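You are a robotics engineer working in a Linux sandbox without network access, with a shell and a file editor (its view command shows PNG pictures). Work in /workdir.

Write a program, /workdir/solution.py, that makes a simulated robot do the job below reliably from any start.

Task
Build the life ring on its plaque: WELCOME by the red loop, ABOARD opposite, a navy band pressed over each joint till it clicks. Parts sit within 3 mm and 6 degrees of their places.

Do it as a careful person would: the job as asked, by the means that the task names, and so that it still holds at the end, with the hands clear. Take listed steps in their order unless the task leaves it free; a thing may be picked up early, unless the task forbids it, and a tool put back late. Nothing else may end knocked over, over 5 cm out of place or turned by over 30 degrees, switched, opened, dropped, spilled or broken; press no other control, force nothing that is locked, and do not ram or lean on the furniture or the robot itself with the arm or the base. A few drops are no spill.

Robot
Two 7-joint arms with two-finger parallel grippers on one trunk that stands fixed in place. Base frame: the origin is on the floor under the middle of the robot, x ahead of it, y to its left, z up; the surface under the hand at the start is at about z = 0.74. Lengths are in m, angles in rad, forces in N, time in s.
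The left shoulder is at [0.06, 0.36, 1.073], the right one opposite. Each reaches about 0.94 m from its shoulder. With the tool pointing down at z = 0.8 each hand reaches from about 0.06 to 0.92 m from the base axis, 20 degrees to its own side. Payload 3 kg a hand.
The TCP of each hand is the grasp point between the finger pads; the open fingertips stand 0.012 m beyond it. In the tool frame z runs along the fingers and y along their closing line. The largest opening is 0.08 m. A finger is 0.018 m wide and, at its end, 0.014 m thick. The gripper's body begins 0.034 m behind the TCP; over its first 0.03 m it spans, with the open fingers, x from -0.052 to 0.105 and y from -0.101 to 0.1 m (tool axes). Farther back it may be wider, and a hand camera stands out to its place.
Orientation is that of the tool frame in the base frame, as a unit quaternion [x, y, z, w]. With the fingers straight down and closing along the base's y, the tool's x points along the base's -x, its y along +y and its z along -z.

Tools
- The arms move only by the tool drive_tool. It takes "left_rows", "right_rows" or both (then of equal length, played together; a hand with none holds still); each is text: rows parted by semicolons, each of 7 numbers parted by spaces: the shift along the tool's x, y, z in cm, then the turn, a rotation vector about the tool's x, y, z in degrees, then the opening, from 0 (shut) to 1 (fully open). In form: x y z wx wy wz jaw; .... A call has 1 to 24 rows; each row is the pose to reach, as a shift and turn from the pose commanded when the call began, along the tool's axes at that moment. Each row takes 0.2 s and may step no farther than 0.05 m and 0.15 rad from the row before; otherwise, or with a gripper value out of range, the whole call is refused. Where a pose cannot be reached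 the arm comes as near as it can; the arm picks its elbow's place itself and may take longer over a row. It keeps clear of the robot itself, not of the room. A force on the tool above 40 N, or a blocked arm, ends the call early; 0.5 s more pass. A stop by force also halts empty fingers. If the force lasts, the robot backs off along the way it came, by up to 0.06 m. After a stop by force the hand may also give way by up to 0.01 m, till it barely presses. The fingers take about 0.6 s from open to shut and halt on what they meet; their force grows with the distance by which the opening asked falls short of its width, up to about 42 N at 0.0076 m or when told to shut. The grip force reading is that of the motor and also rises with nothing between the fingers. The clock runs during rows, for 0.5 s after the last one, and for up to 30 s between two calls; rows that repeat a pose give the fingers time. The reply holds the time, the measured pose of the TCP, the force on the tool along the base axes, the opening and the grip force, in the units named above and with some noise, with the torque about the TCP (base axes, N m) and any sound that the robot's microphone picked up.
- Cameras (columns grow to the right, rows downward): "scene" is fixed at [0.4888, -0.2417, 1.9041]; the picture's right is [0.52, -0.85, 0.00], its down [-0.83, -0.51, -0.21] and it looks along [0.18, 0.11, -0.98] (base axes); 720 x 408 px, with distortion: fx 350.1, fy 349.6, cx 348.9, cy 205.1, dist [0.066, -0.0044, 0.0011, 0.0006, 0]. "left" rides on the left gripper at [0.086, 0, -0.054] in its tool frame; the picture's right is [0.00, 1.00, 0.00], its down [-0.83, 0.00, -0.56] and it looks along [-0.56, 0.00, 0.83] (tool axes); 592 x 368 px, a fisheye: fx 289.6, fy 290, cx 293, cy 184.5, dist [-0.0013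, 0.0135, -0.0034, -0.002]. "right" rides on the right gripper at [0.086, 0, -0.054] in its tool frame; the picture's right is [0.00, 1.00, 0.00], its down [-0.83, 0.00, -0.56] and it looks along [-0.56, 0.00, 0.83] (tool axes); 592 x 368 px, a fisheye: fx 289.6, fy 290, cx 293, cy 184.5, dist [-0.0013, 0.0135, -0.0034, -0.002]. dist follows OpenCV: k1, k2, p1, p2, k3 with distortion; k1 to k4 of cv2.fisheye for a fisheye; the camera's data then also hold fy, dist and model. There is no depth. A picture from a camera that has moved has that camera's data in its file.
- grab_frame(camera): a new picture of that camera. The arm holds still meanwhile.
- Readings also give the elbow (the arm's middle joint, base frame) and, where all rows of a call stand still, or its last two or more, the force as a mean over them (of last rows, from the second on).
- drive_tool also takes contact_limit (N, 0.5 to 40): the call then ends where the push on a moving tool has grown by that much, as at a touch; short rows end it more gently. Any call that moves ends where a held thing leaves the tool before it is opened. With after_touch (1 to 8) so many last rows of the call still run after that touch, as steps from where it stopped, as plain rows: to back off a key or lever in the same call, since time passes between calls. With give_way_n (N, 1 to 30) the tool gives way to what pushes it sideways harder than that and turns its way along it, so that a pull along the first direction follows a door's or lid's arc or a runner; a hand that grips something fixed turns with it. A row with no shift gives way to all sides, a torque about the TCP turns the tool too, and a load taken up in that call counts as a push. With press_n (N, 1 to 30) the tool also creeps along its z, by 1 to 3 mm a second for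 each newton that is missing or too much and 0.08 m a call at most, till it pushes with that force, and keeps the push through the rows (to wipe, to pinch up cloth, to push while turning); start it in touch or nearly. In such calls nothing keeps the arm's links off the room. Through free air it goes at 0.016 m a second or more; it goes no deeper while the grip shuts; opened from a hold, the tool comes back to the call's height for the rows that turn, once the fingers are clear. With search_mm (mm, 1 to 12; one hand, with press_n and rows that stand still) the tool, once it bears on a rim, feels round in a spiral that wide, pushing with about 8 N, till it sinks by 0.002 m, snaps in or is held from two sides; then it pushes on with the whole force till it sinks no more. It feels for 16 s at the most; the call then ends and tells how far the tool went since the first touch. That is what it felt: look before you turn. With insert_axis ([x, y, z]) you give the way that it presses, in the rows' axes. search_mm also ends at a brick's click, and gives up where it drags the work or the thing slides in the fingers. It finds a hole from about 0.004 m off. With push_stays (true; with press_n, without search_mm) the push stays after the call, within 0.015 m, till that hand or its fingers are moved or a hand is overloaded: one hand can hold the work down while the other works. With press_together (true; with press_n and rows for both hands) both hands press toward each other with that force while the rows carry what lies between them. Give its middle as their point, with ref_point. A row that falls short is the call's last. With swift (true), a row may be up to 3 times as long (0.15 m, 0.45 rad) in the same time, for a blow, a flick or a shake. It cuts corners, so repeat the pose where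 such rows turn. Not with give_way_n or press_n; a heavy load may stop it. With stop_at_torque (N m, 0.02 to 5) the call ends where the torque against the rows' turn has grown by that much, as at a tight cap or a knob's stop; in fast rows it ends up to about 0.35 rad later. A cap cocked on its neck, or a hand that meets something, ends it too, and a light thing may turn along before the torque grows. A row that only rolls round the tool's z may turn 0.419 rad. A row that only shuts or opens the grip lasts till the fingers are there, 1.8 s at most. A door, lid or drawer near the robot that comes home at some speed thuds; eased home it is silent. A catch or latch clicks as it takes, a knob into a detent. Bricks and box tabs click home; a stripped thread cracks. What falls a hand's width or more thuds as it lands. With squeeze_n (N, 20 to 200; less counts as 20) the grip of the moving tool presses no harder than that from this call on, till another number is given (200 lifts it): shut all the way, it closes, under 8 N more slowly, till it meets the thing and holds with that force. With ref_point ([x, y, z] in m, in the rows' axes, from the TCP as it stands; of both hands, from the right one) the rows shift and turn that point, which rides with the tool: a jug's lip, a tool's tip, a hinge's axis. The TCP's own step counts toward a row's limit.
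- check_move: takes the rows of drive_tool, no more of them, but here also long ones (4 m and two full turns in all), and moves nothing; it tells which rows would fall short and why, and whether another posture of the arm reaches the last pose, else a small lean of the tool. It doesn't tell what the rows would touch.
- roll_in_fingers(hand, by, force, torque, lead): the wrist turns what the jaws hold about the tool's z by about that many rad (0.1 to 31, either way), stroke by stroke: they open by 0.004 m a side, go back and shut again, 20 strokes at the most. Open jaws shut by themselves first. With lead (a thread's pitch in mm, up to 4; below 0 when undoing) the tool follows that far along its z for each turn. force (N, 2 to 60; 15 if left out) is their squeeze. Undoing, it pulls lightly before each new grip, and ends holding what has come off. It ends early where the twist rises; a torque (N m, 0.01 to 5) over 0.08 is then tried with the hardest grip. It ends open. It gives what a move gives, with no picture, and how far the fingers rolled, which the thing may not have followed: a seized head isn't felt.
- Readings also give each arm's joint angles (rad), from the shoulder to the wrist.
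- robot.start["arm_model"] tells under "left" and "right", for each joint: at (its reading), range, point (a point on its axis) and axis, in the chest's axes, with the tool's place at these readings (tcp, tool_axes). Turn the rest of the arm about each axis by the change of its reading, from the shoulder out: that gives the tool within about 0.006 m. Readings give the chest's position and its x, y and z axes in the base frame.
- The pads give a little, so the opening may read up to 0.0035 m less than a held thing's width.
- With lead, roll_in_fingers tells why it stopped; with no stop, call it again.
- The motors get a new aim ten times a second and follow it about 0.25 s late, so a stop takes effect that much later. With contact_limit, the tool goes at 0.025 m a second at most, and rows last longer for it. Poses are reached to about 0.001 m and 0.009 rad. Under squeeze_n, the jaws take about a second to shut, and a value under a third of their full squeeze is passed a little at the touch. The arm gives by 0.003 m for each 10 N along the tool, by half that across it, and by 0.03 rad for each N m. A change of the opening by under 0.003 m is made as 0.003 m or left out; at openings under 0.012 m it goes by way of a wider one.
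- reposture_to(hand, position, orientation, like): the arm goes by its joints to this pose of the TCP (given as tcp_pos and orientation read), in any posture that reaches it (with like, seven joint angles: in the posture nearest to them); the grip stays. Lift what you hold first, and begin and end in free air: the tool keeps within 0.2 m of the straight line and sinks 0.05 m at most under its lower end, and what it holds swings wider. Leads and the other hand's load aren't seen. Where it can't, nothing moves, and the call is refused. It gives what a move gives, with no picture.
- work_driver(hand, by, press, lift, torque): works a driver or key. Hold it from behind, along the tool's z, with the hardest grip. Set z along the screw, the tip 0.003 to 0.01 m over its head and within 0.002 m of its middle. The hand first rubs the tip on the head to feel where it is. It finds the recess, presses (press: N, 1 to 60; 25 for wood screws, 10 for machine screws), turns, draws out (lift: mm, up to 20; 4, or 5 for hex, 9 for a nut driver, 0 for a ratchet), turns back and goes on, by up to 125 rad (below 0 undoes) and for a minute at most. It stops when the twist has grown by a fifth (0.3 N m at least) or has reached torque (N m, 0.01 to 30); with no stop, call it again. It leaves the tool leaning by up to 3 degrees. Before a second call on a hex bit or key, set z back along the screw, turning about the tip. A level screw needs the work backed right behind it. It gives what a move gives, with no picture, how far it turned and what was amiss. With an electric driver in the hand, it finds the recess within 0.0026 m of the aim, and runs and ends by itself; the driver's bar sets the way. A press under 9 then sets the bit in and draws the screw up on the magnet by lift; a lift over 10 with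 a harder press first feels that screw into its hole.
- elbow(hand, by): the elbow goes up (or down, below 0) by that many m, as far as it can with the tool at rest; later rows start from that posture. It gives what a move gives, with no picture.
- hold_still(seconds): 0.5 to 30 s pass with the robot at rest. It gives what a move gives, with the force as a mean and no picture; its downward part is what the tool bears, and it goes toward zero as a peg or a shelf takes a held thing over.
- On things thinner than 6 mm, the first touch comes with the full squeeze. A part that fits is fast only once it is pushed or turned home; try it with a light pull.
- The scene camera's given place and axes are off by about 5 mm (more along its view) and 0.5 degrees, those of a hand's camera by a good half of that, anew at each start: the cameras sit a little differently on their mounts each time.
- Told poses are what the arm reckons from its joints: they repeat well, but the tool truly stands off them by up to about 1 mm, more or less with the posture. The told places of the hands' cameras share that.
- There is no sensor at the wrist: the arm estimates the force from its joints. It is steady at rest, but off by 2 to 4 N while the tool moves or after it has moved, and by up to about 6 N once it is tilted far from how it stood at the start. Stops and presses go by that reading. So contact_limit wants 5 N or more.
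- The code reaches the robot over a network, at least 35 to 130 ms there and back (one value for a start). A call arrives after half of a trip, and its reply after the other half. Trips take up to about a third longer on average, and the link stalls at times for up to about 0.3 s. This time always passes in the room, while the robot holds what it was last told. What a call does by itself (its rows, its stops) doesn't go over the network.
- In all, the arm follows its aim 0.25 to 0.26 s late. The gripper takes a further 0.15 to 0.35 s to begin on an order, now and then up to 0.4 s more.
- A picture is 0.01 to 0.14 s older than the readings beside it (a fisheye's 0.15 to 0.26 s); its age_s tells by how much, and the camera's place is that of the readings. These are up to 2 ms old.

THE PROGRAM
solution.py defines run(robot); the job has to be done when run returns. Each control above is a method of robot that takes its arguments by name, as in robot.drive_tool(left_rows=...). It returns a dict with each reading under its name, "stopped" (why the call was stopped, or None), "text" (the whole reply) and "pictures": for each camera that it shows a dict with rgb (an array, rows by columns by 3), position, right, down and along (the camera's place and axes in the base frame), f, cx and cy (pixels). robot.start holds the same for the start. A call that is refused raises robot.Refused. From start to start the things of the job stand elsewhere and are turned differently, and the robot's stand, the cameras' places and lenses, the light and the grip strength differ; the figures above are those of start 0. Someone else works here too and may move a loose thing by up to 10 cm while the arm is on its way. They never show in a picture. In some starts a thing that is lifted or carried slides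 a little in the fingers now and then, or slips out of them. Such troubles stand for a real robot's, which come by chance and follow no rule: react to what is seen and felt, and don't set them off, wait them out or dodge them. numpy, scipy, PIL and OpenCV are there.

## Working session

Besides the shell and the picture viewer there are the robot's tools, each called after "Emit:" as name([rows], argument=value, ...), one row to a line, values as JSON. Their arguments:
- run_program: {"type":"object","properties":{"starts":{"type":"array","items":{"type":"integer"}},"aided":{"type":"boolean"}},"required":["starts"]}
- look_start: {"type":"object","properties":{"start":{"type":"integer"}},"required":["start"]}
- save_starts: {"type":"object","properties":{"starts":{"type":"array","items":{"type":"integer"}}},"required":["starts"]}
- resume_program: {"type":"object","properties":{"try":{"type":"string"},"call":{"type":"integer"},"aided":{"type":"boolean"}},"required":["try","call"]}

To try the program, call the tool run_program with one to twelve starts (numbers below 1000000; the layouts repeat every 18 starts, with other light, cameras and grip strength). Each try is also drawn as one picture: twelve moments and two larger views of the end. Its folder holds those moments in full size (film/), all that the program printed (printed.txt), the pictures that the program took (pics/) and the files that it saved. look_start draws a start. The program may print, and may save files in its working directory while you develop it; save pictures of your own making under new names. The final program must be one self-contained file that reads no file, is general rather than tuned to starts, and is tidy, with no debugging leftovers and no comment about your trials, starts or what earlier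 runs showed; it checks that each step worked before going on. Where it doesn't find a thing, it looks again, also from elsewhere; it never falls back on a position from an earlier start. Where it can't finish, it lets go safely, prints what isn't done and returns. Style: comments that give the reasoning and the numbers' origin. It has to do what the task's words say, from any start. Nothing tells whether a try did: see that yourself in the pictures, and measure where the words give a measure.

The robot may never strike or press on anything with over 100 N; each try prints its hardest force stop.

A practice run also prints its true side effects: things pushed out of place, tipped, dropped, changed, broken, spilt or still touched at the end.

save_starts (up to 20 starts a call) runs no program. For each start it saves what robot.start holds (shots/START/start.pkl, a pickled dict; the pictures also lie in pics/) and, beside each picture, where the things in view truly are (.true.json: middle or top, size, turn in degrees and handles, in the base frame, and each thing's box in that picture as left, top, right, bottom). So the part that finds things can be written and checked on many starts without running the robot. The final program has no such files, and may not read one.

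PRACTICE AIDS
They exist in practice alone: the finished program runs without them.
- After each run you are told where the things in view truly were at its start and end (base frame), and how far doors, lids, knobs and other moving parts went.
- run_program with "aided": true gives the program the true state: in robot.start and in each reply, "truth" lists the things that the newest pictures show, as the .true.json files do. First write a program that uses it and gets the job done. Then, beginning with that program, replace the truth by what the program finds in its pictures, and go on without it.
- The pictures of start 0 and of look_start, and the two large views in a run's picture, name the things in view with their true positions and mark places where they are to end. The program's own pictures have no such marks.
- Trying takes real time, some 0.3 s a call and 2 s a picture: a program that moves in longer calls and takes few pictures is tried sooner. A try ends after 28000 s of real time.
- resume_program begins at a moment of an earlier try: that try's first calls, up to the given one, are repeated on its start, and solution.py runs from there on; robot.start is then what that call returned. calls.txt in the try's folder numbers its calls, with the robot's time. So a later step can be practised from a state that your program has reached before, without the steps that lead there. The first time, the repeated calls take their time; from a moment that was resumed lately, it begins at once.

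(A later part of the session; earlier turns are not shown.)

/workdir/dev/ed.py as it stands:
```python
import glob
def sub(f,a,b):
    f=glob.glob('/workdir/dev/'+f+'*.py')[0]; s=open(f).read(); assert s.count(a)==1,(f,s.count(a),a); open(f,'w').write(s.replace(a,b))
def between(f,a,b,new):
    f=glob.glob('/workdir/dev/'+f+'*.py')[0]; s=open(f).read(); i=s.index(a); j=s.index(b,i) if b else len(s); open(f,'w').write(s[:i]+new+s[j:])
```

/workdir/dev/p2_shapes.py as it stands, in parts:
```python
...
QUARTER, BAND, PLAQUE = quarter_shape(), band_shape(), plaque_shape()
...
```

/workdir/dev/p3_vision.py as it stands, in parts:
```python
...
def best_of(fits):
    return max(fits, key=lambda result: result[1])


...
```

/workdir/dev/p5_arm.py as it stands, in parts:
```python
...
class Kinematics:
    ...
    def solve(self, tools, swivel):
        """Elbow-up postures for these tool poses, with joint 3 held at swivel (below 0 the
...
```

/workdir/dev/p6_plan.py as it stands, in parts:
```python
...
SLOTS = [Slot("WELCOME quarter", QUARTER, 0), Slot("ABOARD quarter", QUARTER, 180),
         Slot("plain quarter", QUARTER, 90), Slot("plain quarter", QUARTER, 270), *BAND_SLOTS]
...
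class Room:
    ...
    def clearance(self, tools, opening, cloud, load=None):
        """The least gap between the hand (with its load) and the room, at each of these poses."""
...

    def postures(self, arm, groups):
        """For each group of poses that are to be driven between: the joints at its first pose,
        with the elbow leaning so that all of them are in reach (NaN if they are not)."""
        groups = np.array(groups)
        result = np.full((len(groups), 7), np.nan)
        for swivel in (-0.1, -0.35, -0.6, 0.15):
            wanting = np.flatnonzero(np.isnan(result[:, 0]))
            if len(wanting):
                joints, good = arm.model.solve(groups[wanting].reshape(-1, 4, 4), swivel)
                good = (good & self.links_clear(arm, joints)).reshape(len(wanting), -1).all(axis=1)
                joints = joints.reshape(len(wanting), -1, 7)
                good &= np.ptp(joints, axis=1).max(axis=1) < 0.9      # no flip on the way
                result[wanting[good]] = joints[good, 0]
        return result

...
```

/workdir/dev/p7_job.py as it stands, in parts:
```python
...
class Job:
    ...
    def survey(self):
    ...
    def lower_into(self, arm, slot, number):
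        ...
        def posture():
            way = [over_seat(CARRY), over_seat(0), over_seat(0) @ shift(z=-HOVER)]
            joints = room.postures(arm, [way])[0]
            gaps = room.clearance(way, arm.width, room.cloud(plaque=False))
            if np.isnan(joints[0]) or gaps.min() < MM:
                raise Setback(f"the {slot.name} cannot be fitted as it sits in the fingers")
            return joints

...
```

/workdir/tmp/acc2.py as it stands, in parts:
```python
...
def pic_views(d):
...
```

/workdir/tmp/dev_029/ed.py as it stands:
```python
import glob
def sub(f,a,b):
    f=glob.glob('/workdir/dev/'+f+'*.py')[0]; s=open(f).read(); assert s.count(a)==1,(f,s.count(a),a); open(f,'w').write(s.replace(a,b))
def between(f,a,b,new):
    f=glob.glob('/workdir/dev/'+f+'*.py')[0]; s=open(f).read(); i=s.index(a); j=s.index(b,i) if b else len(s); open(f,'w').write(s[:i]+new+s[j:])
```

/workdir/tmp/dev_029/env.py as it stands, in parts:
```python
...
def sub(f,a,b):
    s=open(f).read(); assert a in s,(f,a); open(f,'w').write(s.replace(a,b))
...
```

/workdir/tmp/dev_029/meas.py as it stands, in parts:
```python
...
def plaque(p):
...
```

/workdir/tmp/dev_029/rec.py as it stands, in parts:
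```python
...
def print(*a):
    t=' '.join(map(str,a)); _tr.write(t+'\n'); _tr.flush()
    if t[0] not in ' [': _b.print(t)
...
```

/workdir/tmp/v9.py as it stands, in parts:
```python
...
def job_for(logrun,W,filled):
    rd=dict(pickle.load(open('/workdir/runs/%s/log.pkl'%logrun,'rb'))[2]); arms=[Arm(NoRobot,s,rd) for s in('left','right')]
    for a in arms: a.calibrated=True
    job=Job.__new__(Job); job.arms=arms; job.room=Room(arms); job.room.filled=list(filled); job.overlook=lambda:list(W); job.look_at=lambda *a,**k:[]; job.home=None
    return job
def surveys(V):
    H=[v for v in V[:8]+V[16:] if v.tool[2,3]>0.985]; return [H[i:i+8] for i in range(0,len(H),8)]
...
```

```bash
cd /workdir && sed -n 420,545p dev/p7_job.py; cat dev/p4_find.py
```

```text
             for arm, part in pairs if part.name == due),
            ((arm, part, room.fetching_grasp(arm, part)) for arm, part in pairs))
        arm, part, grasp = next((plan for plan in plans if plan[2]), (None,) * 3)
        if not grasp:
            for arm, part in pairs:
                if way := room.way_out(arm, part):
                    self.nudge(arm, part, *way)
                    raise Setback(f"the {part.name} had to be pushed clear")
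            raise Setback(f"the {parts[0].name} lies where no hand can take it")
        if self.take_hold(arm, part, grasp):
            room.loose.remove(part)
            arm.load, arm.clicked = part.at(inv(grasp.shut)), False
            slots = slots if part.name == due else []
            if seat := room.seat_under(part, slots):
                self.fit_in_place(arm, *seat)
                return
            self.lift(arm)
            if part.name == UPTURNED:
                self.turn_over(arm)
            elif grasp.true and (seat := room.seat_for(arm, part, slots, grasp)):
                self.fit_part(arm, *seat)
            else:
                self.set_down(arm, slots)

    # ---- the whole ----

    def fit_all(self, shape):
        for _ in range(30):      # a few slides of the plaque; four parts, each taken up a few times
            if all(slot.shape is not shape for slot in self.room.open_slots):
                return
            self.next_part()
        raise Setback("the parts keep being set down without being fitted")

    def put_plaque_back(self):
        """To within 0.02 m of where it stood, or as near as it can come without touching
        anything. It is not turned back, since a twist would force the ring out of true."""
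        room = self.room
        for _ in range(5):      # slides of 0.06 m; it was brought in by 0.3 m at most
            steps = np.linspace((self.home - room.plaque.place) * (1, 1, 0), 0, 12)
            goals = (shift(*step) @ room.plaque.pose for step in steps if norm(step) > 0.02)
            goal = next(filter(room.plaque_can_slide, goals), None)
            if goal is None or not self.slide_plaque(goal):
                return

    def true_up(self):
        """A band rides on a quarter, which shifts in its play on the pegs whenever the ring is
        touched. One that has come near the tolerance is drawn back: halfway only, since the
        quarter may carry a second band."""
        errors = self.inspect()
        for _ in range(3):
            slot = max(BAND_SLOTS, key=lambda slot: norm(errors[slot]))
            if norm(errors[slot]) < TRUE_ENOUGH:
                return
            band, plaque = along_ring(slot.degrees) @ shift(*errors[slot]), self.room.plaque
            grasps = [make_grasp(band @ base, BAND.width, pitch=pitch)
                      for pitch in (0, 10, 20) for base in crosswise(PINCH_HEIGHT)]
            if not (hold := self.room.best_hold(grasps, plaque.pose)):
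                return
            arm, grasp = hold
            if self.take_hold(arm, plaque, grasp, np.eye(4)):
                arm.slide(plaque.pose @ band @ shift(*-errors[slot] / 2) @ inv(band) @ grasp.pose)
                self.let_go(arm)
            errors = self.inspect()

    def build(self):
        """Does what is still to do, from whatever state things are in."""
        room = self.room
        self.free_hands()
        self.survey()
        self.fit_all(QUARTER)
        if len(room.filled) == 4:      # the bands lock the quarters, so these are checked first
            self.inspect()
        self.fit_all(BAND)
        self.true_up()
        if self.home is not None:
            self.put_plaque_back()
            self.true_up()

    def free_hands(self):
        """A held part is set down in a free place or, failing that, right where it is.
        A band in its seat is left there, as it may be fast."""
        carrying = self.room.table + 0.085      # plaque, CARRY and the TCP's height over a part
        for arm in self.arms:
            if arm.load and self.room.seat_under(arm.load.at(arm.pose @ arm.load.pose), BAND_SLOTS):
                arm.load = None
            with contextlib.suppress(*TROUBLES):
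                if arm.load and arm.holding:
                    arm.rise(max(carrying - arm.pose[2, 3], 0))
                    self.set_down(arm)
            if arm.load and arm.holding:
                arm.rise(self.room.table - arm.pose[2, 3], contact_limit=TOUCH)
            if arm.holding or arm.pose[2, 3] < carrying:
                self.let_go(arm)
            arm.load = None
            arm.set_jaw(FULL_OPENING)

    def stand_clear(self):
        with contextlib.suppress(*TROUBLES):
            self.free_hands()
        for arm in sorted(self.arms, key=lambda arm: arm.pose[2, 3]):
            with contextlib.suppress(*TROUBLES):
                self.park(arm)


def run(robot):
    """Looks again after each setback, until the ring is built or one part keeps failing."""
    job, trouble = Job(robot), None
    setbacks = collections.Counter()      # by how many parts had been fitted
    while max(setbacks.values(), default=0) < MAX_SETBACKS:
        try:
            job.build()
            trouble = None
            break
        except TROUBLES as setback:
            trouble = str(setback)
            setbacks[len(job.room.filled)] += 1
            print(f"Looking again: {trouble}.")
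    job.stand_clear()
    if trouble is not None:
        missing = [f"{slot.name} at {slot.degrees} degrees" for slot in job.room.open_slots]
        print(f"Not done: {', '.join(missing) or 'putting the plaque back and the last check'}"
              f" ({trouble}).")
    elif sum(arm.clicks for arm in job.arms) < len(BAND_SLOTS):
        print("All parts were seen in their places, but not every band was heard to click.")
    else:
        print("The life ring is built: all parts were seen in their places, and the bands clicked.")
# --------------------------------------------------------------------------------------
# Finding: the pictures are laid out as seen from above and searched by colour and form
# --------------------------------------------------------------------------------------

CELL = 2.5 * MM
GRID = np.moveaxis(np.mgrid[0.3:1.15:CELL, -0.75:0.75:CELL], 0, 2)      # more than the arms reach
UPTURNED = "upturned quarter"
UPSIDE_DOWN = shift(z=QUARTER_HEIGHT) @ turn(x=np.pi)


def ramp(value, low, high):
    return np.clip((value - low) / (high - low), 0, 1)


# Colours are told by ratios, which hold in light and shade; 15 levels damp the grain.
# Each ramp spans the gap between a material's ratio and that of its surroundings.

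def navy(image):
    r, g, b = np.moveaxis(image, -1, 0)
    return ramp((b - g) / (b + 15), 0.06, 0.18) * (g - r < 0.25 * (b - r) + 5)


def blue(image):
    r, _, b = np.moveaxis(image, -1, 0)
    return ramp((b - r) / (b + 15), 0, 1)


def red(image):
    r, g, _ = np.moveaxis(image, -1, 0)
    return ramp((r - g) / (r + 15), 0.28, 0.45)


def wood(image):
    _, g, b = np.moveaxis(image, -1, 0)
    return ramp((g - b) / (g + 15), 0.05, 0.13)


def lightness(image):
    return np.log(image.min(axis=-1) + 15)


def disc(width):
    return cv2.getStructuringElement(cv2.MORPH_ELLIPSE, (int(width / CELL) | 1,) * 2)


def light_bars(image):
    """What is lighter than its surroundings and under 0.08 m wide, lettering filled in."""
    light = cv2.morphologyEx(lightness(image), cv2.MORPH_CLOSE, disc(0.012))
    return ramp(cv2.morphologyEx(light, cv2.MORPH_TOPHAT, disc(0.08)), 0.02, 0.3) ** 0.5


def blue_strokes(image):
    return ramp(cv2.morphologyEx(blue(image), cv2.MORPH_TOPHAT, disc(0.018)), 0.04, 0.15)


def step(values, axis, width):
    """By how much the values rise along an axis, between strips of that width."""
    cells = round(width / CELL)
    kernel = np.r_[-np.ones(cells), 0, np.ones(cells)][None] / cells
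    return cv2.filter2D(values, -1, kernel if axis else kernel.T)


def paper_edge(image):
    return np.clip(step(lightness(image), 0, 0.005) / 0.1, -1, 1) * (1 - grown(wood(image), 4))


def print_on_paper(image):
    return ramp(cv2.morphologyEx(lightness(image), cv2.MORPH_BLACKHAT, disc(0.02)), 0.1, 0.3)


def wall_foot(image):
    """The table's grey is bluish, the wall's warm."""
    r, _, b = np.moveaxis(cv2.blur(image, (1, 9)), -1, 0)
    warmth = step((r - b) / (r + b + 15), 1, 0.01)
    return np.clip(warmth / 0.12, -1, 1) * (abs(warmth) < 0.2)


def seen(views, points, measure):
    """The mean of a measure of the colours at these points; near pictures count most."""
    total, weights = 0, 1e-3
    for view in views:
        pixels = view.project(points)
        nearness = ramp(norm(points - view.pose[:3, 3], axis=-1), 0.75, 0.3)
        weight = nearness ** 2 * ~marked(view.hand, pixels)
        total = total + weight * measure(sample(cv2.blur(view.image, (3, 3)), pixels))
        weights = weights + weight
    return np.float32(total / weights)


def chart(views, height, measure):
    return seen(views, np.insert(GRID, 2, height, axis=2), measure)


def patch(x, y):
    return np.mgrid[x[0]:x[1]:1.7 * MM, y[0]:y[1]:1.7 * MM, 0:1].reshape(3, -1).T


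def likely_poses(zones, degrees, height, count, apart=0.04):
    """Slides and turns a pattern over the charts and returns its best poses.
    A zone is (chart, points in the pattern's frame, weight of the chart's mean there)."""
    half = int(max(norm(points, axis=1).max() for _, points, _ in zones) / CELL) + 2
    scores = np.zeros((len(degrees), *GRID.shape[:2]), np.float32)
    for score, angle in zip(scores, degrees):
        for values, points, weight in zones:
            kernel = np.zeros((2 * half + 1,) * 2, np.float32)
            cells = np.round(apply(turn(z=angle * DEG), points)[:, :2] / CELL).astype(int) + half
            np.add.at(kernel, tuple(cells.T), weight / len(points))
            score += cv2.filter2D(values, -1, kernel, borderType=cv2.BORDER_CONSTANT)
    best, poses = scores.max(axis=0), []
    for _ in range(count):
        row, column = np.unravel_index(best.argmax(), best.shape)
        angle = degrees[scores[:, row, column].argmax()]
        poses.append(frame((*GRID[row, column], height), (0, 0, angle * DEG)))
        best[norm(GRID - GRID[row, column], axis=2) < apart] = -np.inf
    return poses


def nearest_views(views, place, count=4):
    """The pictures that show this place from nearest by."""
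    def distance(view):
        hidden = marked(view.hand, view.project(place[None]))[0]
        return norm(view.pose[:3, 3] - place) + 0.2 * hidden
    return sorted(views, key=distance)[:count]


def find_wall(views, table):
    """The foot of the wall at the table's left end; its y axis points into the wall."""
    values = chart(views, table, wall_foot) * (GRID[..., 1] > 0)
    zone = values, patch((-0.35, 0.35), (-0.002, 0.003)), 1
    # The colour changes at the table's edge, which stands 17 mm off the wall; 10 are counted on.
    return likely_poses([zone], range(-4, 5, 2), table, 1)[0] @ shift(y=0.01)


def find_table_edges(views, table):
    """x of the front edge, with the wooden floor beyond it; y of the right, by the blue cloth."""
    grey = chart(views, table, lambda image: (1 - wood(image)) * (blue(image) < 0.4))
    front = np.argmax(np.median(grey, axis=1) > 0.5)
    right = np.argmax(np.percentile(grey, 70, axis=0) > 0.5)
    return GRID[front, right]


def find_leaflet(views, table):
    """The middle of the leaflet's lower edge; it leans back along its x axis."""
    half = LEAFLET_WIDTH / 2
    edges = chart(views, table, paper_edge)
    line = patch((-0.003, 0.004), (-half - 0.05, half + 0.05))
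    within = abs(line[:, 1]) < half
    zones = [(edges, line[within], 1), (np.maximum(edges, 0), line[~within], -0.3),
             (chart(views, table, print_on_paper), patch((0.03, 0.12), (-half, half)), 1)]
    return likely_poses(zones, range(-20, 21), table, 1)[0]


def find_boards(views, table):
    values = chart(views, table + BOARD_THICKNESS, wood)
    area = patch((-BOARD_DEPTH / 2, BOARD_DEPTH / 2), (-BOARD_WIDTH / 2, BOARD_WIDTH / 2))
    return likely_poses([(values, area, 1)], range(-90, 90, 3), table, 2, BOARD_WIDTH)


def find_plaque(views, table, filled=()):
    """Looks for the anchor with the red loop over it; returns the plaque and its score."""
    face = table + PLAQUE_THICKNESS
    anchor = PLAQUE.edges[norm(PLAQUE.edges[:, 0], axis=1) < 0.05, 0]
    zones = [(chart(views, face, blue_strokes), anchor, 2),
             (chart(views, face + 0.008, red), patch((0.118, 0.14), (-0.014, 0.014)), 1)]
    fits = []
    for pose in likely_poses(zones, range(0, 360, 5), face, 3):
        seated = [Thing(slot.name, slot.shape, pose @ along_ring(slot.degrees)) for slot in filled]
        fits += [fit(Thing("plaque", PLAQUE, pose), [view], seated, FLAT)
                 for view in nearest_views(views, pose[:3, 3], 2)]
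    return best_of(fits)


def find_quarters(views, ground, area, others):
    """Returns (quarter, score) for each light, curved bar in that area of the chart."""
    values = chart(views, ground + 0.022, light_bars) * area
    points = patch((-0.08, 0.05), (-0.11, 0.11))
    radius = norm(points + (RING_RADIUS, 0, 0), axis=1)
    beyond = np.maximum(abs(radius - RING_RADIUS) - QUARTER.width / 2,
                        (abs(np.arcsin(points[:, 1] / radius)) - np.pi / 4) * radius)
    zones = [(values, points[beyond < 0], 1), (values, points[abs(beyond - 0.013) < 0.007], -1)]
    found = []
    for pose in likely_poses(zones, range(0, 360, 8), ground, 8, 0.06):
        # Its shaded foot shows poorly, so the fit starts with and without a board under it.
        near, fits = nearest_views(views, pose[:3, 3]), []
        for side, height in itertools.product((np.eye(4), UPSIDE_DOWN), (BOARD_THICKNESS, 0)):
            guess = Thing("quarter", QUARTER, shift(z=height) @ pose @ side)
            level, _ = fit(guess, near, others, ON_GROUND, (12, 10, 7, 5))
            fits += [fit(level, near, others, LOOSE, reaches)
                     for reaches in ((4, 3, 2), (10, 7, 5, 3, 2))]
            if best_of(fits)[1] > SURE:
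                break
        found.append(best_of(fits))
    return found


def find_bands(views, ground, area, others):
    """Returns (band, score) for each navy patch: standing, on its side or on its back."""
    values, around = chart(views, ground + 0.022, navy), patch((-0.05, 0.05), (-0.05, 0.05))
    zones = [(values * area, around[norm(around, axis=1) < 0.022], 1),
             (values, around[norm(around, axis=1) > 0.04], -1.5)]      # not a cloth's edge
    points = BAND.cloud[np.r_[0:13:2, 14:25:2, 39:52:2]] * (0.93, 0.75, 0.95)
    centring = shift(*-points.mean(axis=0))
    rests = [turn(z=yaw * DEG) @ turn(x=tip * DEG) @ centring
             for tip, span in ((0, 180), (90, 360), (180, 180)) for yaw in range(0, span, 12)]
    bodies = np.array([apply(rest, points) for rest in rests])
    # Each patch's surroundings are carved into cells that are navy from all sides.
    cells = np.moveaxis(np.mgrid[-26:27, -26:27, -10:30], 0, 3)
    middles = np.mgrid[-8:9, -8:9, 4:20:2].reshape(3, -1).T
    covered = middles[:, None, None] + np.round(bodies / CELL).astype(int) - cells[0, 0, 0]
    found = []
    for spot in likely_poses(zones, [0], ground, 10, 0.03):
        near = nearest_views(views, spot[:3, 3])
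        solid = seen(near, spot[:3, 3] + cells * CELL, navy)
        scores = solid[tuple(np.moveaxis(covered, -1, 0))].mean(axis=2)
        if scores.max() < 0.5:
            continue
        # Of the poses that lie within those cells, the true one also covers them.
        poses = [spot @ shift(*middles[best] * CELL) @ rest
                 for best, rest in zip(scores.argmax(axis=0), rests)]
        gains = [(navy(view.image) - 0.4) * (1 - view.hand) for view in near]
        poses.sort(key=lambda pose: -sum(gain[view.silhouette(BAND.hulls, pose) > 0].sum()
                                         for view, gain in zip(near, gains)))
        found.append(best_of(fit(Thing("band", BAND, pose), near, others, LOOSE, (7, 5, 4, 3, 2))
                             for pose in poses[:4]))
    return found


def read_quarter(quarter, views):
    """Names a quarter by the print on its top: WELCOME is navy, ABOARD red. The top is sampled
    each millimetre; unlike a shadow, ink is darker than what lies 4 mm to either side of it."""
    if quarter.upturned:
        return UPTURNED
    profile = arc((RING_RADIUS, 11 * MM), (22 * MM, 17 * MM), 60, 120, 20)
    top = apply(quarter.pose, revolve(profile, np.linspace(-33, 33, 100)) - (RING_RADIUS, 0, 0))

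    def ink(image, channel):
        paper = cv2.morphologyEx(image[..., channel], cv2.MORPH_CLOSE, np.ones((9, 1), np.uint8))
        return np.maximum(0.98 - (image[..., channel] + 1) / (paper + 1), 0)

    near = nearest_views(views, quarter.place, 2)
    in_red, in_green = (seen(near, top, functools.partial(ink, channel=channel))[4:-4].mean()
                        for channel in (0, 1))
    if in_green < 0.003:      # letters take away 0.7 % of the light even when blurred by distance
        return "plain quarter"
    return "ABOARD quarter" if in_green > 1.6 * in_red else "WELCOME quarter"
```

```bash
cd /workdir && cat dev/p5_arm.py; cat tmp/v9.py; cat dev/resume.py; cat dev/build.sh; cat tmp/e.py | head -20
```

```text
# --------------------------------------------------------------------------------------
# Arms
# --------------------------------------------------------------------------------------

FULL_OPENING = 0.08
EASY_REACH = 0.76       # from the shoulder, fingers down on the table; 0.79 m at full stretch


class Setback(Exception):
    """A step did not work; the job looks again and goes on from what it finds."""


class Refusal(Setback):
    """The robot would not make a move."""


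class Kinematics:
    """The arm's model from robot.start, worked for many postures at once."""

    def __init__(self, model, chest):
        self.rest = np.array(model["at"])
        self.points = apply(chest, np.array(model["point"]))
        self.axes = unit(np.array(model["axis"]) @ chest[:3, :3].T)
        axes = Rotation.from_matrix(np.array(model["tool_axes"]).T)
        self.tool = chest @ frame(model["tcp"], axes.as_rotvec())
        self.shoulder = self.points[0]
        self.outward = np.sign(self.shoulder[1])
        # Near a joint's end the arm swings its elbow far out, so plans stay 0.2 rad inside
        # (0.3 at the last joint, which takes up the corrections).
        # By its links' offsets the elbow is straight at 0.47 rad; it stays bent too.
        self.limits = np.array(model["range"]) + (0.2, -0.2)
        self.limits[6] += (0.1, -0.1)
        self.limits[3, 0] = 0.47 + 0.25
        # Balls of 6 cm radius cover the links: (joint that moves it last, its middle).
        points, axes = self.points, self.axes
        forearm = axes[4] * np.sign(axes[4] @ (points[4] - points[3]))
        inner_side = axes[5] * np.sign(axes[5, 1]) * -self.outward
        self.balls = [(2, points[3] - 0.06 * axes[3]), (2, points[3] + 0.06 * axes[3]),
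                      (3, points[4] - 0.28 * forearm), (4, points[4] - 0.2 * forearm),
                      (4, points[4]), (4, points[4] + 0.075 * inner_side),
                      *((6, apply(self.tool, np.array([0, 0, z]))) for z in (-0.16, -0.225))]

    def links(self, joints):
        """How each link is displaced from the model's posture: (7, postures, 4, 4)."""
        moved, links = np.eye(4), []
        for point, axis, change in zip(self.points, self.axes, (joints - self.rest).T):
            own = np.tile(np.eye(4), (len(joints), 1, 1))
            own[:, :3, :3] = Rotation.from_rotvec(change[:, None] * axis).as_matrix()
            own[:, :3, 3] = point - own[:, :3, :3] @ point
            moved = moved @ own
            links.append(moved)
        return np.array(links)

    def bodies(self, joints):
        """The tool's pose and the balls' middles for each posture."""
        links = self.links(np.atleast_2d(joints))
        balls = [links[joint, :, :3] @ np.append(point, 1) for joint, point in self.balls]
        return links[6] @ self.tool, np.stack(balls, axis=1)

    def solve(self, tools, swivel):
        """Elbow-up postures for these tool poses, with joint 3 held at swivel (below 0 the
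        elbow leans inward), and which of them are in reach. It takes damped Newton steps from
        a half-stretched posture; a turn counts by the hand's length, 0.3 m."""
        tools = np.array(tools)
        wrists = tools[:, :3, 3] - 0.2 * tools[:, :3, 2] - self.shoulder
        heading = np.arctan2(wrists[:, 1], wrists[:, 0])
        yaw = np.arctan2(-tools[:, 0, 1], tools[:, 1, 1])
        joints = np.tile([0, 0.6, swivel, 1.8, 0, 0.8, 0], (len(tools), 1))
        joints[:, 0] = -self.outward * heading - swivel
        joints[:, 6] = self.outward * (yaw - heading)
        free = [0, 1, 3, 4, 5, 6]
        for _ in range(16):
            links = self.links(joints)
            now = links[6] @ self.tool
            twist = Rotation.from_matrix(tools[:, :3, :3] @ now[:, :3, :3].transpose(0, 2, 1))
            error = np.c_[tools[:, :3, 3] - now[:, :3, 3], 0.3 * twist.as_rotvec()]
            if abs(error).max() < 1e-5:
                break
            axes = np.einsum("jnab,jb->nja", links[free][..., :3, :3], self.axes[free])
            points = np.einsum("jnab,jb->nja", links[free][..., :3, :],
                               np.insert(self.points[free], 3, 1, axis=1))
            slopes = np.concatenate([np.cross(axes, now[:, None, :3, 3] - points), 0.3 * axes], 2)
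            step = np.linalg.solve(slopes @ slopes.transpose(0, 2, 1) + 1e-5 * np.eye(6),
                                   slopes @ error[..., None])[..., 0]
            joints[:, free] += step / np.maximum(abs(step).max(axis=1, keepdims=True) / 0.4, 1)
        middle = self.limits[6].mean()
        joints[:, 6] = middle + wrap(joints[:, 6] - middle)
        inside = np.all((joints > self.limits[:, 0]) & (joints < self.limits[:, 1]), axis=1)
        return joints, inside & (norm(error, axis=1) < 3e-4)


class Arm:
    def __init__(self, robot, side, readings):
        self.robot, self.side, self.readings = robot, side, readings
        axes = Rotation.from_matrix(np.array(readings["chest axes"]).T)
        chest = frame(readings["chest position"], axes.as_rotvec())
        self.model = Kinematics(readings["arm_model"][side], chest)
        self.camera = None          # its told place in the tool frame
        self.mount = np.eye(4)      # and how it truly stands off that
        self.calibrated = False
        self.jaw = self.width       # the opening that rows ask for
        self.load = None            # the part held, with its pose in the tool frame
        self.clicked = False        # since it took that part
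        self.clicks = 0             # in all

    @property
    def pose(self):
        axes = Rotation.from_quat(self.readings[self.side + "_orientation"])
        return frame(self.readings[self.side + "_tcp_pos"], axes.as_rotvec())

    @property
    def joints(self):
        return np.array(self.readings[self.side + "_joint angles"])

    @property
    def width(self):
        return self.readings[self.side + "_width"]

    @property
    def holding(self):
        return self.jaw == 0 and self.width > 0.018      # nothing is held by less than 25 mm

    @property
    def force(self):
        return np.array(self.readings[self.side + "_contact_force"])

    def call(self, control, **arguments):
        """Runs a control and tells whether it ran to its end."""
        try:
            reply = getattr(self.robot, control)(**arguments)
        except self.robot.Refused as refusal:
            raise Refusal(f"{control} was refused: {refusal}") from None
        self.readings.update(reply)
        if self.side + "_mean force" in reply:
            self.readings[self.side + "_contact_force"] = reply[self.side + "_mean force"]
        if any(sound in str(reply.get("heard")) for sound in ("snap", "click")):
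            self.clicked = True
            self.clicks += 1
        if "left the tool" in str(reply["stopped"]):
            self.wait(1)      # the fingers are still shutting
            if not self.holding:
                raise Setback(f"something slipped from the {self.side} hand")
        return not reply["stopped"]

    def drive(self, poses, **options):
        """Rows count from the pose last commanded, but are worked out from the measured one:
        so each call also takes out what the last one missed, and a push is kept up."""
        start = inv(self.pose)
        rows = [np.r_[offset_of(start @ pose) * np.repeat([100, 1 / DEG], 3),
                      min(self.jaw / FULL_OPENING, 1)] for pose in poses]
        text = "; ".join(" ".join(f"{number:.4f}" for number in row) for row in rows)
        return self.call("drive_tool", **{self.side + "_rows": text}, **options)

    def slide(self, goal, speed=0.08, **options):
        """A short straight move. Two rows at rest end it, since pictures are 0.26 s old."""
        distance, angle = gap(self.pose, goal)
        count = min(int(max(distance / (0.2 * speed), angle / 0.08)) + 1, 22)
        return self.drive(between(self.pose, goal, count + 1)[1:] + [goal, goal], **options)

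    def rise(self, height, **options):
        return self.slide(shift(z=height) @ self.pose, **options)

    def push(self, force, **options):
        """Pushes down for 2 s, then eases off. For each newton the joints give by 0.5 mm upward
        and 0.09 mm outward; the hand aims against both, so that the push itself is straight."""
        give = (0.5 * UP + 0.09 * unit((self.pose[:3, 3] - self.model.shoulder) * (1, 1, 0))) * MM
        axis = -unit(give) @ self.pose[:3, :3]
        self.drive([self.pose] * 10, press_n=force, insert_axis=axis.tolist(), **options)
        self.slide(shift(*give * max(self.force[2], 0)) @ self.pose)

    def set_jaw(self, opening):
        if opening != self.jaw:
            self.jaw = opening
            if not self.drive([self.pose] * 3):      # a stop may have halted the fingers
                self.drive([self.pose] * 3)

    def swing_to(self, tool, joints):
        """Goes by the joints. A wide swing that the robot refuses is made in two halves."""
        quaternion = Rotation.from_matrix(tool[:3, :3]).as_quat()
        try:
            return self.call("reposture_to", hand=self.side, position=tool[:3, 3].tolist(),
                             orientation=quaternion.tolist(), like=joints.tolist())
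        except Refusal:
            if abs(joints - self.joints).max() < 0.8:
                raise
        halfway = (self.joints + joints) / 2
        (midway,), _ = self.model.bodies(halfway)
        return self.swing_to(midway, halfway) and self.swing_to(tool, joints)

    def wait(self, seconds=0.5):
        self.call("hold_still", seconds=seconds)

    def look(self):
        return View(self, self.robot.grab_frame(camera=self.side)["pictures"][self.side])


sys_argv=__import__('sys').argv; args=sys_argv[1:]; del sys_argv[1:]
exec(open('/workdir/tmp/acc2.py').read())
import pickle
def job_for(logrun,W,filled):
    rd=dict(pickle.load(open('/workdir/runs/%s/log.pkl'%logrun,'rb'))[2]); arms=[Arm(NoRobot,s,rd) for s in('left','right')]
    for a in arms: a.calibrated=True
    job=Job.__new__(Job); job.arms=arms; job.room=Room(arms); job.room.filled=list(filled); job.overlook=lambda:list(W); job.look_at=lambda *a,**k:[]; job.home=None
    return job
def surveys(V):
    H=[v for v in V[:8]+V[16:] if v.tool[2,3]>0.985]; return [H[i:i+8] for i in range(0,len(H),8)]
if args==['115']:
    V=pic_views('/workdir/runs/035_start115'); job=job_for('032_start79',surveys(V)[1],SLOTS[:1]); job.survey(); room=job.room; arm=job.arms[0]
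    part=next(p for p in room.loose if p.name[0]=='A'); print(PP(room.plaque.pose),PP(part.pose))
    g=room.direct_grasp(arm,part,[SLOTS[1]]); seat=room.seats(SLOTS[1])[0]; print(g.cost,PP(g.pose),arm.model.limits[6])
    for g in grasps_of(QUARTER)[:2]:
      for sw in (-0.1,-0.35,-0.6,0.15):
        T=seat@g.pose; q,ok=arm.model.solve([T,T@shift(z=-HOVER)],sw); print(sw,np.round(q[:,6],3),ok,room.links_clear(arm,q))
if args==['118']:
    V=pic_views('/workdir/runs/035_start118'); D={v.n:v for v in V}
    for W in surveys(V)[4:]:
        job=job_for('032_start82',W,SLOTS[:1]); room=job.room
        room.wall,room.leaflet=find_wall(W,.74),find_leaflet(W,.74); room.near_corner=find_table_edges(W,.74)
        F=find_quarters(W,.74,room.on_table(GRID,0.01),[])
        print(W[0].n,'wall',PP(room.wall),[(i,PP(p.pose),p.upturned,round(s,2)) for i,(p,s) in enumerate(F) if norm(p.place[:2]-(0.52,0.5))<0.08])
def _resume(start, filled, stop_after=None):
    global _run
    old=_run; init=Job.__init__
    def i2(self,robot):
        init(self,robot); self.room.filled=[SLOTS[i] for i in filled]
    Job.__init__=i2
    if stop_after:
        fa=Job.next_part
        def np_(self):
            if len(self.room.filled)>=stop_after: raise KeyboardInterrupt
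            fa(self)
        Job.next_part=np_
    def _run(robot):
        s0=_pickle.load(open('/workdir/runs/%s/log.pkl'%start,'rb'))[2]
        robot.start={**s0,**robot.start}
        try: old(robot)
        except KeyboardInterrupt: print('stopped')
cd /workdir; cat dev/p[0-9]_*.py > solution.py; [ "$1" = final ] || cat dev/rec.py >> solution.py; python3 -m py_compile solution.py; wc -l solution.py
exec(open('/workdir/dev/ed.py').read())
sub('p2','''    cloud = np.concatenate([face[norm(face, axis=1) <= PLAQUE_RADIUS], loop,
''','''    rim = np.insert(arc((0, 0), PLAQUE_RADIUS, 0, 357, 120), 2, 0, axis=1)
    cloud = np.concatenate([face[norm(face, axis=1) <= PLAQUE_RADIUS], rim, loop,
''')
```

```bash
cd /workdir && cat > tmp/e.py <<'EOF'
exec(open('/workdir/dev/ed.py').read())
sub('p5','''    def solve(self, tools, swivel):
''','''    def solve(self, tools, swivel, slack=0.0):
''')
sub('p5','''        inside = np.all((joints > self.limits[:, 0]) & (joints < self.limits[:, 1]), axis=1)
''','''        low, high = (self.limits + (-slack, slack)).T
        inside = np.all((joints > low) & (joints < high), axis=1)
''')
sub('p6','''    def postures(self, arm, groups):
        """For each group of poses that are to be driven between: the joints at its first pose,
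        with the elbow leaning so that all of them are in reach (NaN if they are not)."""
''','''    def postures(self, arm, groups, slacks=(0.0,)):
        """For each group of poses that are to be driven between: the joints at its first pose,
        with the elbow leaning so that all of them are in reach (NaN if they are not).
        A slack is how much of the joints' margins may be used up."""
''')
sub('p6','''        for swivel in (-0.1, -0.35, -0.6, 0.15):
''','''        for slack, swivel in itertools.product(slacks, (-0.1, -0.35, -0.6, 0.15)):
''')
sub('p6','''reshape(-1, 4, 4), swivel)
''','''reshape(-1, 4, 4), swivel, slack)
''')
sub('p7','''            joints = room.postures(arm, [way])[0]
            gaps = room.clearance(way, arm.width''','''            joints = room.postures(arm, [way], (0, 0.1))[0]      # the margins are for corrections
            gaps = room.clearance(way, arm.width''')
EOF
python3 tmp/e.py; cat dev/p3_vision.py | sed -n 95,211p; cat tmp/acc2.py; cat dev/env.py
```

```text
    facing = [np.sum(face * middles, axis=1) < 0 for face in (first, second)]
    crease = facing[0] & facing[1] & (np.sum(first * second, axis=1) < 0.3) & (not shape.contrast)
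    rays = unit(middles)
    normals = np.cross(runs, rays)
    # Pieces shorter than 4 pixels share their evidence with their neighbours.
    weights = np.minimum(norm(normals, axis=1) / norm(middles, axis=1) / pixel / 4, 1)
    normals = unit(normals) * np.sign(np.sum(normals * (first + second), axis=1))[:, None]
    outside = view.pixels(rays + 2.5 * pixel * normals)
    itself = view.silhouette(shape.hulls, thing.pose)
    on_outline = (facing[0] != facing[1]) & ~marked(itself, outside)
    keep = (on_outline | crease) & ~marked(hidden, outside)
    for quarter in quarters:
        keep[keep] = ~behind(apply(view.pose, middles[keep]), view.pose[:3, 3], quarter)
    rays, normals, weights = rays[keep], normals[keep], weights[keep]
    if not len(rays):
        return rays, normals, weights, weights > 0

    steps = np.arange(-reach - 2, reach + 2.1, 0.5)
    across = rays[:, None] + normals[:, None] * steps[:, None] * pixel
    along = np.cross(rays, normals)[:, None] * pixel
    profiles = np.mean([sample(view.image, view.pixels(across + k * along), cv2.INTER_CUBIC)
                        for k in (-1, 0, 1)], axis=0)
    slopes = 2 * gaussian_filter1d(profiles, 1.4, axis=1, order=1)
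    if shape.contrast:
        strength = slopes @ shape.contrast
    else:
        # A white part is shaded toward its foot, so a change of hue says more than one of
        # light; and it is mostly, but not always, the lighter side of its outline.
        light = slopes.mean(axis=2, keepdims=True)
        strength = norm(0.45 * light + 1.3 * (slopes - light), axis=2)
        strength *= np.where((slopes.min(axis=2) < 0) | crease[keep, None], 1, 0.6)
    before, here, after = strength[:, :-2], strength[:, 1:-1], strength[:, 2:]
    merit = np.sqrt(np.clip(here, 0, 25)) * (here > before) * (here >= after)
    best = np.argmax(merit * np.exp(-0.5 * (steps[1:-1] / reach) ** 2), axis=1)
    before, here, after = (part[np.arange(len(best)), best] for part in (before, here, after))
    bend = np.minimum(before - 2 * here + after, -1e-6)
    offsets = steps[best + 1] + 0.25 * (before - after) / bend      # a parabola's peak
    grain = np.clip(profiles.mean(axis=(1, 2)) / 25, 1.2, 3.5)      # in levels; less in the dark
    found = (here > grain) & (abs(offsets) <= reach)
    planes = normals - rays * (offsets * found)[:, None] * pixel
    return shape.edges[keep, 0], planes, weights, found


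def misses(view, pose, middles, planes):
    """How far each piece lies from its edge (pixels), and the slopes of that by a small
    shift and turn of the thing (first six) and of the camera's mount (last six)."""
    to_camera = inv(view.pose) @ pose
    points, local = apply(to_camera, middles), planes @ to_camera[:3, :3]
    scale = view.focal[0] / norm(points, axis=1)
    slopes = np.c_[local, np.cross(middles, local), -planes, -np.cross(points, planes)]
    return np.sum(points * planes, axis=1) * scale, slopes * scale[:, None]


# How far a guess is trusted: three shifts (m) and three turns (rad).
LOOSE = (0.01, 0.01, 0.006, 0.15, 0.15, 0.2)
FLAT = (0.01, 0.01, 0.003, 0.002, 0.002, 0.1)
ON_GROUND = (0.01, 0.01, 0.0005, 0.002, 0.002, 0.1)
HELD = (0.003, 0.005, 0.005, 0.1, 0.004, 0.05)      # the pads leave a part no room to roll
SEATED = (0.003, 0.003, 0.003, 0.03, 0.03, 0.03)
MOUNT = (0.003,) * 3 + (0.006,) * 3      # the cameras' stated error on their mounts
PIXEL_DOUBT = 1.0       # well over the grain, since errors along an outline go together

# Shares of an outline that lie on edges. True fits give 0.7 to 1; from afar, false ones up to 0.7.
FAINT, FOUND, SURE = 0.4, 0.6, 0.8


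def fit(thing, views, others=(), doubt=LOOSE, reaches=(12, 8, 5, 3, 2), calibrate=False):
    """Returns the thing where its outline fits best, and the share of that outline which
    lies on an edge. Edges are sought within ever shorter reaches (pixels), and stray ones
    are weighted down. With calibrate, the camera's mount is corrected along with it."""
    # Where other things show, an outline is hidden or too faint; but a band stands out
    # against a quarter wherever it is in front.
    quarters = [other for other in others if thing.shape is BAND and other.shape is QUARTER
                and norm(other.place - thing.place) < 0.14]
    masks = [view.hidden([other for other in others if other not in quarters]) for view in views]
    arm, pose = views[0].arm, thing.pose
    size = 12 if calibrate else 6
    stiffness = (PIXEL_DOUBT / np.r_[doubt, MOUNT][:size]) ** 2
    for reach in reaches:
        matches = [match_outline(view, thing.at(pose), mask, reach, quarters)
                   for view, mask in zip(views, masks)]
        for scale in np.geomspace(reach / 2, max(reach / 5, 0.5), 4):
            prior = np.r_[offset_of(inv(thing.pose) @ pose), offset_of(arm.mount)][:size]
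            matrix, vector = np.diag(stiffness), stiffness * prior
            for view, (middles, planes, weights, found) in zip(views, matches):
                miss, slopes = misses(view, pose, middles, planes)
                weighted = slopes[:, :size].T * (weights * found / (1 + (miss / scale) ** 2))
                matrix, vector = matrix + weighted @ slopes[:, :size], vector + weighted @ miss
            step = -np.linalg.solve(matrix, vector)
            pose = pose @ frame(step[:3], step[3:6])
            if calibrate:
                arm.mount = arm.mount @ frame(step[6:9], step[9:])
    agreeing = visible = 0
    for view, (middles, planes, weights, found) in zip(views, matches):
        agreeing += np.sum(weights * found * (abs(misses(view, pose, middles, planes)[0]) < 1.2))
        visible += np.sum(weights)
    # A scrap of outline proves nothing: under 60 pixels of it count as unmatched.
    return thing.at(pose), agreeing / max(visible, 15)


def best_of(fits):
    return max(fits, key=lambda result: result[1])


def refit(guesses, views, others, doubts):
    """Fits a thing whose pose was known: first near the first guess, with the first doubt.
    While edges stay unmatched it searches wider, and takes only what fits clearly better."""
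    searches = (6, 4, 3, 2), (14, 10, 7, 4, 3, 2), (32, 24, 18, 12, 8, 5, 3, 2)
    best = None, -1
    for doubt, reaches, guess in itertools.product(doubts, searches, guesses):
        found = fit(guess, views, others, doubt, reaches)
        best = found if found[1] > best[1] + 0.03 else best
        if best[1] > 0.9:
            break
    return best


__name__='x'; exec(open('/workdir/tmp/acc.py').read())
class A:
    def __init__(s,side): s.side=side; s.camera=None; s.mount=np.eye(4); s.calibrated=False; s.width=0.08
CAM=frame((0.086,0,-0.054),Rotation.from_matrix(np.c_[[0,1,0],[-.83,0,-.56],[-.56,0,.83]]).as_rotvec())
def pic_views(d):
    arms={s:A(s) for s in('left','right')}; V=[]
    for f in sorted(glob.glob(d+'/pics/*.json')):
        n,s=f.split('/')[-1][:-5].split('_')
        if n=='000': continue
        p=json.load(open(f)); p['rgb']=cv2.imread(f[:-4]+'png')[...,::-1]; a=arms[s]
        a.pose=frame(p['position'],Rotation.from_matrix(np.c_[p['right'],p['down'],p['along']]).as_rotvec())@inv(CAM)
        v=View(a,p); v.n=int(n); v.rgb=p['rgb']; V.append(v)
    P,_=find_plaque(V[:8],0.74)
    for a in arms.values():
        fit(P,[v for v in V[8:16] if v.arm is a],(),FLAT,(14,12,9,6,4,3,2),True); a.calibrated=True
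    return V
if len(sys.argv)>1:
  for d in sorted(glob.glob('/workdir/runs/'+sys.argv[1])):
    V=pic_views(d); o,P=measure(V[-3:],SLOTS)
    print(d.split('start')[-1],'mm',np.round(norm(o[:,:3],axis=1),1),'deg',np.round(norm(o[:,3:],axis=1),1)); del V
# offline harness: exec modules, build views from logs
import sys,json,time,glob; sys.path.insert(0,'/workdir/dev')
from logs import *
for _f in sorted(glob.glob('/workdir/dev/p[1-9]_*.py')): exec(compile(open(_f).read(),_f,'exec'))
class NoRobot:
    class Refused(Exception): pass
def views_of(d):
    L=load(d); rd=dict(L[0][2]); arms={s:Arm(NoRobot,s,rd) for s in ('left','right')}; V=[]
    for i,(n,k,r) in enumerate(L):
        if not isinstance(r,dict): continue
        if n=='grab_frame':
            if k['camera'] in arms:
                v=View(arms[k['camera']],r['pictures'][k['camera']]); v.truth=r.get('truth'); v.rgb=r['pictures'][k['camera']]['rgb']; v.n=i; V.append(v)
        else: rd.update(r)
    return arms,V
def truth_things(V):
    out={}
    for v in V:
        for t in v.truth or []: out[(t['name'],round(t['centre'][0],2),round(t['centre'][1],2))]=t
    return list(out.values())
def draw(view,things,scale=2,col=(0,255,0)):
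    im=cv2.resize(view.rgb,None,fx=scale,fy=scale,interpolation=cv2.INTER_CUBIC)
    for t in things:
        m,pl,w,f=match_outline(view,t,view.hidden([o for o in things if o is not t and t.shape is PLAQUE]),2)
        if len(m):
            for p,ff in zip(view.project(apply(t.pose,m)),f): cv2.circle(im,tuple(int(x) for x in np.round((p+.5)*scale-.5)),1,col if ff else (255,0,255),-1)
    return im[::-1,::-1].copy()
def true_pose(t):
    c=np.array(t['centre'])
    if 'quarter' in t['name']: return frame((c[0],c[1],t['foot_top_z'][0]),(0,0,(t['yaw']+90)*DEG))@shift(0.0094)
    if 'band' in t['name']: return frame((c[0],c[1],t['foot_top_z'][0]),(0,0,(t['yaw']+45)*DEG))
    if 'plaque' in t['name']: return frame((c[0],c[1],0.754),(0,0,(t['yaw']+90)*DEG))@shift(-0.0185)
def crop(view,things,place,half=70,scale=3):
    im=draw(view,things,scale)[::-1,::-1]; c=view.project(place[None])[0]*scale
    return cv2.getRectSubPix(np.ascontiguousarray(im),(2*half*scale,2*half*scale),(float(c[0]),float(c[1])))[::-1,::-1].copy()
def calibrated_views(s):
    arms,V=views_of(survey_dir(s)); p,sc=find_plaque(V,0.74)
    for a in arms.values():
        fit(p.at(frame((*p.place[:2],0.754),(0,0,yaw_of(p.pose)))),[v for v in V if v.arm is a],(),FLAT,calibrate=True); a.calibrated=True
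    return arms,V,p
def sub(f,a,b):
    s=open(f).read(); assert a in s,(f,a); open(f,'w').write(s.replace(a,b))
def gdesc(g):
    T=g.pose; return 'c%.1f'%g.cost
import re
def run_views(d):
    d=glob.glob('/workdir/runs/'+d)[0]; arms,V=views_of(d)
    for l in open(d+'/trace.txt'):
        m=re.search(r'calibrate -> (\w+) n\d mount (\[.*?\])',l)
        if m: o=np.array(eval(m[2]))*MM; arms[m[1]].mount=frame(o[:3],o[3:]); arms[m[1]].calibrated=True
    return arms,V
PP=lambda T:'%s %s'%(np.round(T[:3,3]*1000,1).tolist(),np.round(np.r_[np.arcsin(T[2,:2]),yaw_of(T)]/DEG,1).tolist())
```

```bash
cd /workdir && cat runs/035_start118/printed.txt; ls runs/035_start118 runs/035_start118/pics | head -20; ls runs/035_start118/pics | tail -5; cat tmp/pm.py; cat dev/drop.py
```

```text
Looking again: the plaque is not where it was seen.
Looking again: something slipped from the left hand.
Looking again: something slipped from the left hand.
Looking again: something slipped from the left hand.
Looking again: the upturned quarter is not where it was seen.
Looking again: the upturned quarter had to be pushed clear.
Looking again: no loose ABOARD quarter was found.
Looking again: the upturned quarter lies where no hand can take it.
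Looking again: no loose ABOARD quarter was found.
Looking again: no loose ABOARD quarter was found.
Looking again: no loose ABOARD quarter was found.
Looking again: the upturned quarter lies where no hand can take it.
Not done: ABOARD quarter at 180 degrees, plain quarter at 90 degrees, plain quarter at 270 degrees, band at 45 degrees, band at 135 degrees, band at 225 degrees, band at 315 degrees (the upturned quarter lies where no hand can take it).
runs/035_start118:
calls.txt
film
film.png
pics
printed.txt
solution.py

runs/035_start118/pics:
000_left.json
000_left.png
000_right.json
000_right.png
000_scene.json
000_scene.png
007_left.json
007_left.png
010_left.json
010_left.png
014_left.json
529_left.png
533_left.json
533_left.png
536_left.json
536_left.png
import cv2,numpy as np,glob,sys
# pm.py run:n run:n ...  -> tmp/a.png
ims=[cv2.imread(glob.glob('/workdir/runs/%s/pics/%03d_*.png'%(a.split(':')[0],int(a.split(':')[1])))[0])[::-1,::-1] for a in sys.argv[1:]]
if len(ims)%2: ims.append(ims[0]*0)
cv2.imwrite('/workdir/tmp/a.png',np.vstack([np.hstack(ims[i:i+2]) for i in range(0,len(ims),2)]))


# ---- dev only: let parts fall on purpose to practise the recovery ----
def _drops():
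    fp=Job.fit_part; done=collections.Counter()
    def fit_part(self,arm,slot,number):
        key=len(self.room.filled); rng=np.random.default_rng(int(abs(self.room.plaque.place[0]*1e7))+key)
        if done[key]<1:
            done[key]+=1
            goal=self.room.seats(slot)[number]@shift(z=CARRY)@inv(arm.load.pose); d=gap(arm.pose,goal)[0]
            back=rng.uniform(0,0.2) if rng.random()<0.8 else rng.uniform(0,0.01)
            T=between(goal,arm.pose,1001)[int(min(back/d,1)*1000)]; q=self.room.postures(arm,[[T]])[0]
            if np.isfinite(q[0]):
                self.travel(arm,T,q); arm.set_jaw(0.06); arm.wait(); arm.look()
                print('[drop]',slot.name,round(back,3),[(t['name'][:7],t['centre'],t['yaw'],t['tilt']) for t in arm.robot.truth or [] if norm((np.array(t['centre'])-T[:3,3])[:2])<0.06 and ('band' in t['name'])==(slot.shape is BAND) and 'plaque' not in t['name']])
                raise Setback('DROP '+slot.name)
        return fp(self,arm,slot,number)
    Job.fit_part=fit_part
_drops()
```

```bash
cd /workdir && cat > tmp/e.py <<'EOF'
exec(open('/workdir/dev/ed.py').read())
sub('p3','''# Shares of an outline that lie on edges. True fits give 0.7 to 1; from afar, false ones up to 0.7.
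FAINT, FOUND, SURE = 0.4, 0.6, 0.8
''','''# Shares of an outline that lie on edges. True fits give 0.7 to 1; from afar, false ones up to 0.7,
# and the right thing the wrong way up nearly as much as a true one.
FAINT, FOUND, SURE, EXACT = 0.4, 0.6, 0.8, 0.9
''')
sub('p3','''        if best[1] > 0.9:
''','''        if best[1] > EXACT:
''')
sub('p4','''            if best_of(fits)[1] > SURE:
''','''            if best_of(fits)[1] > EXACT:
''')
EOF
python3 tmp/e.py; cat > tmp/v10.py <<'EOF'
import sys; sys.argv[1:]=[]
exec(open('/workdir/tmp/v9.py').read())
V=pic_views('/workdir/runs/035_start118'); D={v.n:v for v in V}
print([v.n for v in V])
rooms=[]
for W in surveys(V)[3:]:
    job=job_for('032_start82',W,SLOTS[:1]); room=job.room; t=time.time()
    job.survey()
    print(W[0].n,'wall',PP(room.wall),'%.1fs'%(time.time()-t),[(p.name[:5],PP(p.pose)) for p in room.loose if p.shape is QUARTER])
    rooms.append(dict(wall=room.wall,leaflet=room.leaflet,near=room.near_corner,boards=room.boards,plaque=room.plaque.pose,loose=[(p.name,p.shape is BAND,p.pose) for p in room.loose]))
pickle.dump(rooms,open('/workdir/tmp/r118.pkl','wb'))
EOF
python3 tmp/v10.py
```

```text
[7, 10, 14, 17, 21, 24, 28, 31, 35, 38, 42, 45, 50, 54, 58, 61, 66, 70, 76, 79, 86, 90, 93, 99, 103, 106, 109, 113, 116, 119, 123, 128, 130, 135, 144, 147, 151, 154, 157, 160, 164, 167, 172, 174, 178, 182, 185, 192, 197, 199, 210, 213, 216, 219, 223, 226, 229, 232, 237, 239, 250, 253, 256, 259, 262, 265, 269, 272, 277, 283, 286, 289, 292, 296, 299, 302, 305, 310, 317, 320, 323, 327, 330, 333, 336, 339, 343, 346, 349, 352, 355, 358, 361, 365, 368, 371, 375, 378, 381, 384, 387, 391, 394, 397, 400, 403, 407, 410, 413, 416, 419, 422, 425, 428, 431, 435, 438, 441, 445, 448, 452, 455, 458, 461, 464, 467, 471, 474, 477, 480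, 483, 486, 489, 492, 496, 499, 502, 505, 508, 511, 514, 517, 520, 523, 526, 529, 533, 536]
210 wall [652.5, 537.5, 740.0] [0.0, 0.0, -0.0] 22.7s [('plain', '[599.0, -404.4, 749.2] [1.3, -0.5, -64.4]'), ('plain', '[779.5, -460.0, 748.5] [1.4, -0.7, -60.6]'), ('ABOAR', '[544.9, 426.1, 747.8] [-0.7, -5.8, 98.8]')]
250 wall [650.0, 535.0, 740.0] [0.0, 0.0, -0.0] 23.3s [('plain', '[599.0, -404.5, 749.2] [0.9, -0.5, -64.6]'), ('plain', '[780.0, -460.2, 748.5] [0.9, -0.2, -60.4]'), ('uptur', '[515.3, 488.2, 768.1] [-0.7, -0.4, 110.0]')]
283 wall [625.0, 535.0, 740.0] [0.0, 0.0, -0.0] 18.8s [('plain', '[599.6, -404.4, 748.6] [1.1, 0.0, -64.2]'), ('plain', '[780.0, -460.0, 748.1] [0.7, -0.3, -60.3]'), ('uptur', '[515.4, 488.4, 767.8] [-0.9, -0.3, 110.3]')]
317 wall [657.5, 535.0, 740.0] [0.0, 0.0, -0.0] 20.2s [('plain', '[599.4, -404.7, 748.8] [1.0, 0.2, -64.3]'), ('plain', '[780.2, -459.8, 748.5] [0.3, 0.2, -60.3]'), ('uptur', '[523.0, 495.5, 767.6] [-0.6, -0.6, 102.3]')]
349 wall [650.0, 535.0, 740.0] [0.0, 0.0, -0.0] 24.3s [('plain', '[599.1, -404.1, 749.2] [0.9, -0.3, -64.4]'), ('uptur', '[523.3, 495.8, 767.8] [-0.7, -0.5, 102.7]'), ('plain', '[779.6, -459.7, 748.4] [0.8, -0.5, -60.4]')]
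381 wall [650.0, 535.0, 740.0] [0.0, 0.0, -0.0] 20.4s [('plain', '[599.3, -404.3, 749.1] [1.0, -0.3, -64.5]'), ('plain', '[780.2, -459.8, 748.4] [0.6, -0.2, -60.3]'), ('uptur', '[523.3, 495.6, 767.7] [-0.9, -0.4, 102.6]')]
419 wall [650.0, 535.0, 740.0] [0.0, 0.0, -0.0] 21.4s [('plain', '[599.2, -404.3, 749.1] [0.7, -0.2, -64.3]'), ('uptur', '[523.2, 495.3, 767.9] [-0.6, -0.4, 102.5]'), ('plain', '[779.8, -460.1, 748.5] [1.2, -0.4, -60.5]')]
471 wall [657.5, 537.5, 740.0] [0.0, 0.0, -0.0] 20.6s [('plain', '[599.5, -404.6, 748.9] [1.4, 0.1, -64.4]'), ('uptur', '[523.0, 495.2, 768.3] [-0.5, -0.4, 102.5]'), ('plain', '[780.7, -460.0, 748.1] [0.5, 0.1, -60.2]')]
514 wall [650.0, 535.0, 740.0] [0.0, 0.0, -0.0] 22.2s [('plain', '[780.0, -459.7, 748.1] [0.7, -0.3, -60.1]'), ('plain', '[599.3, -404.2, 748.9] [1.0, -0.3, -64.3]'), ('uptur', '[523.3, 495.8, 767.7] [-0.6, -0.4, 102.7]')]
```

```bash
cd /workdir && python3 tmp/pm.py 035_start118:277 035_start118:310 035_start118:323 035_start118:520
```

```text
(no output)
```

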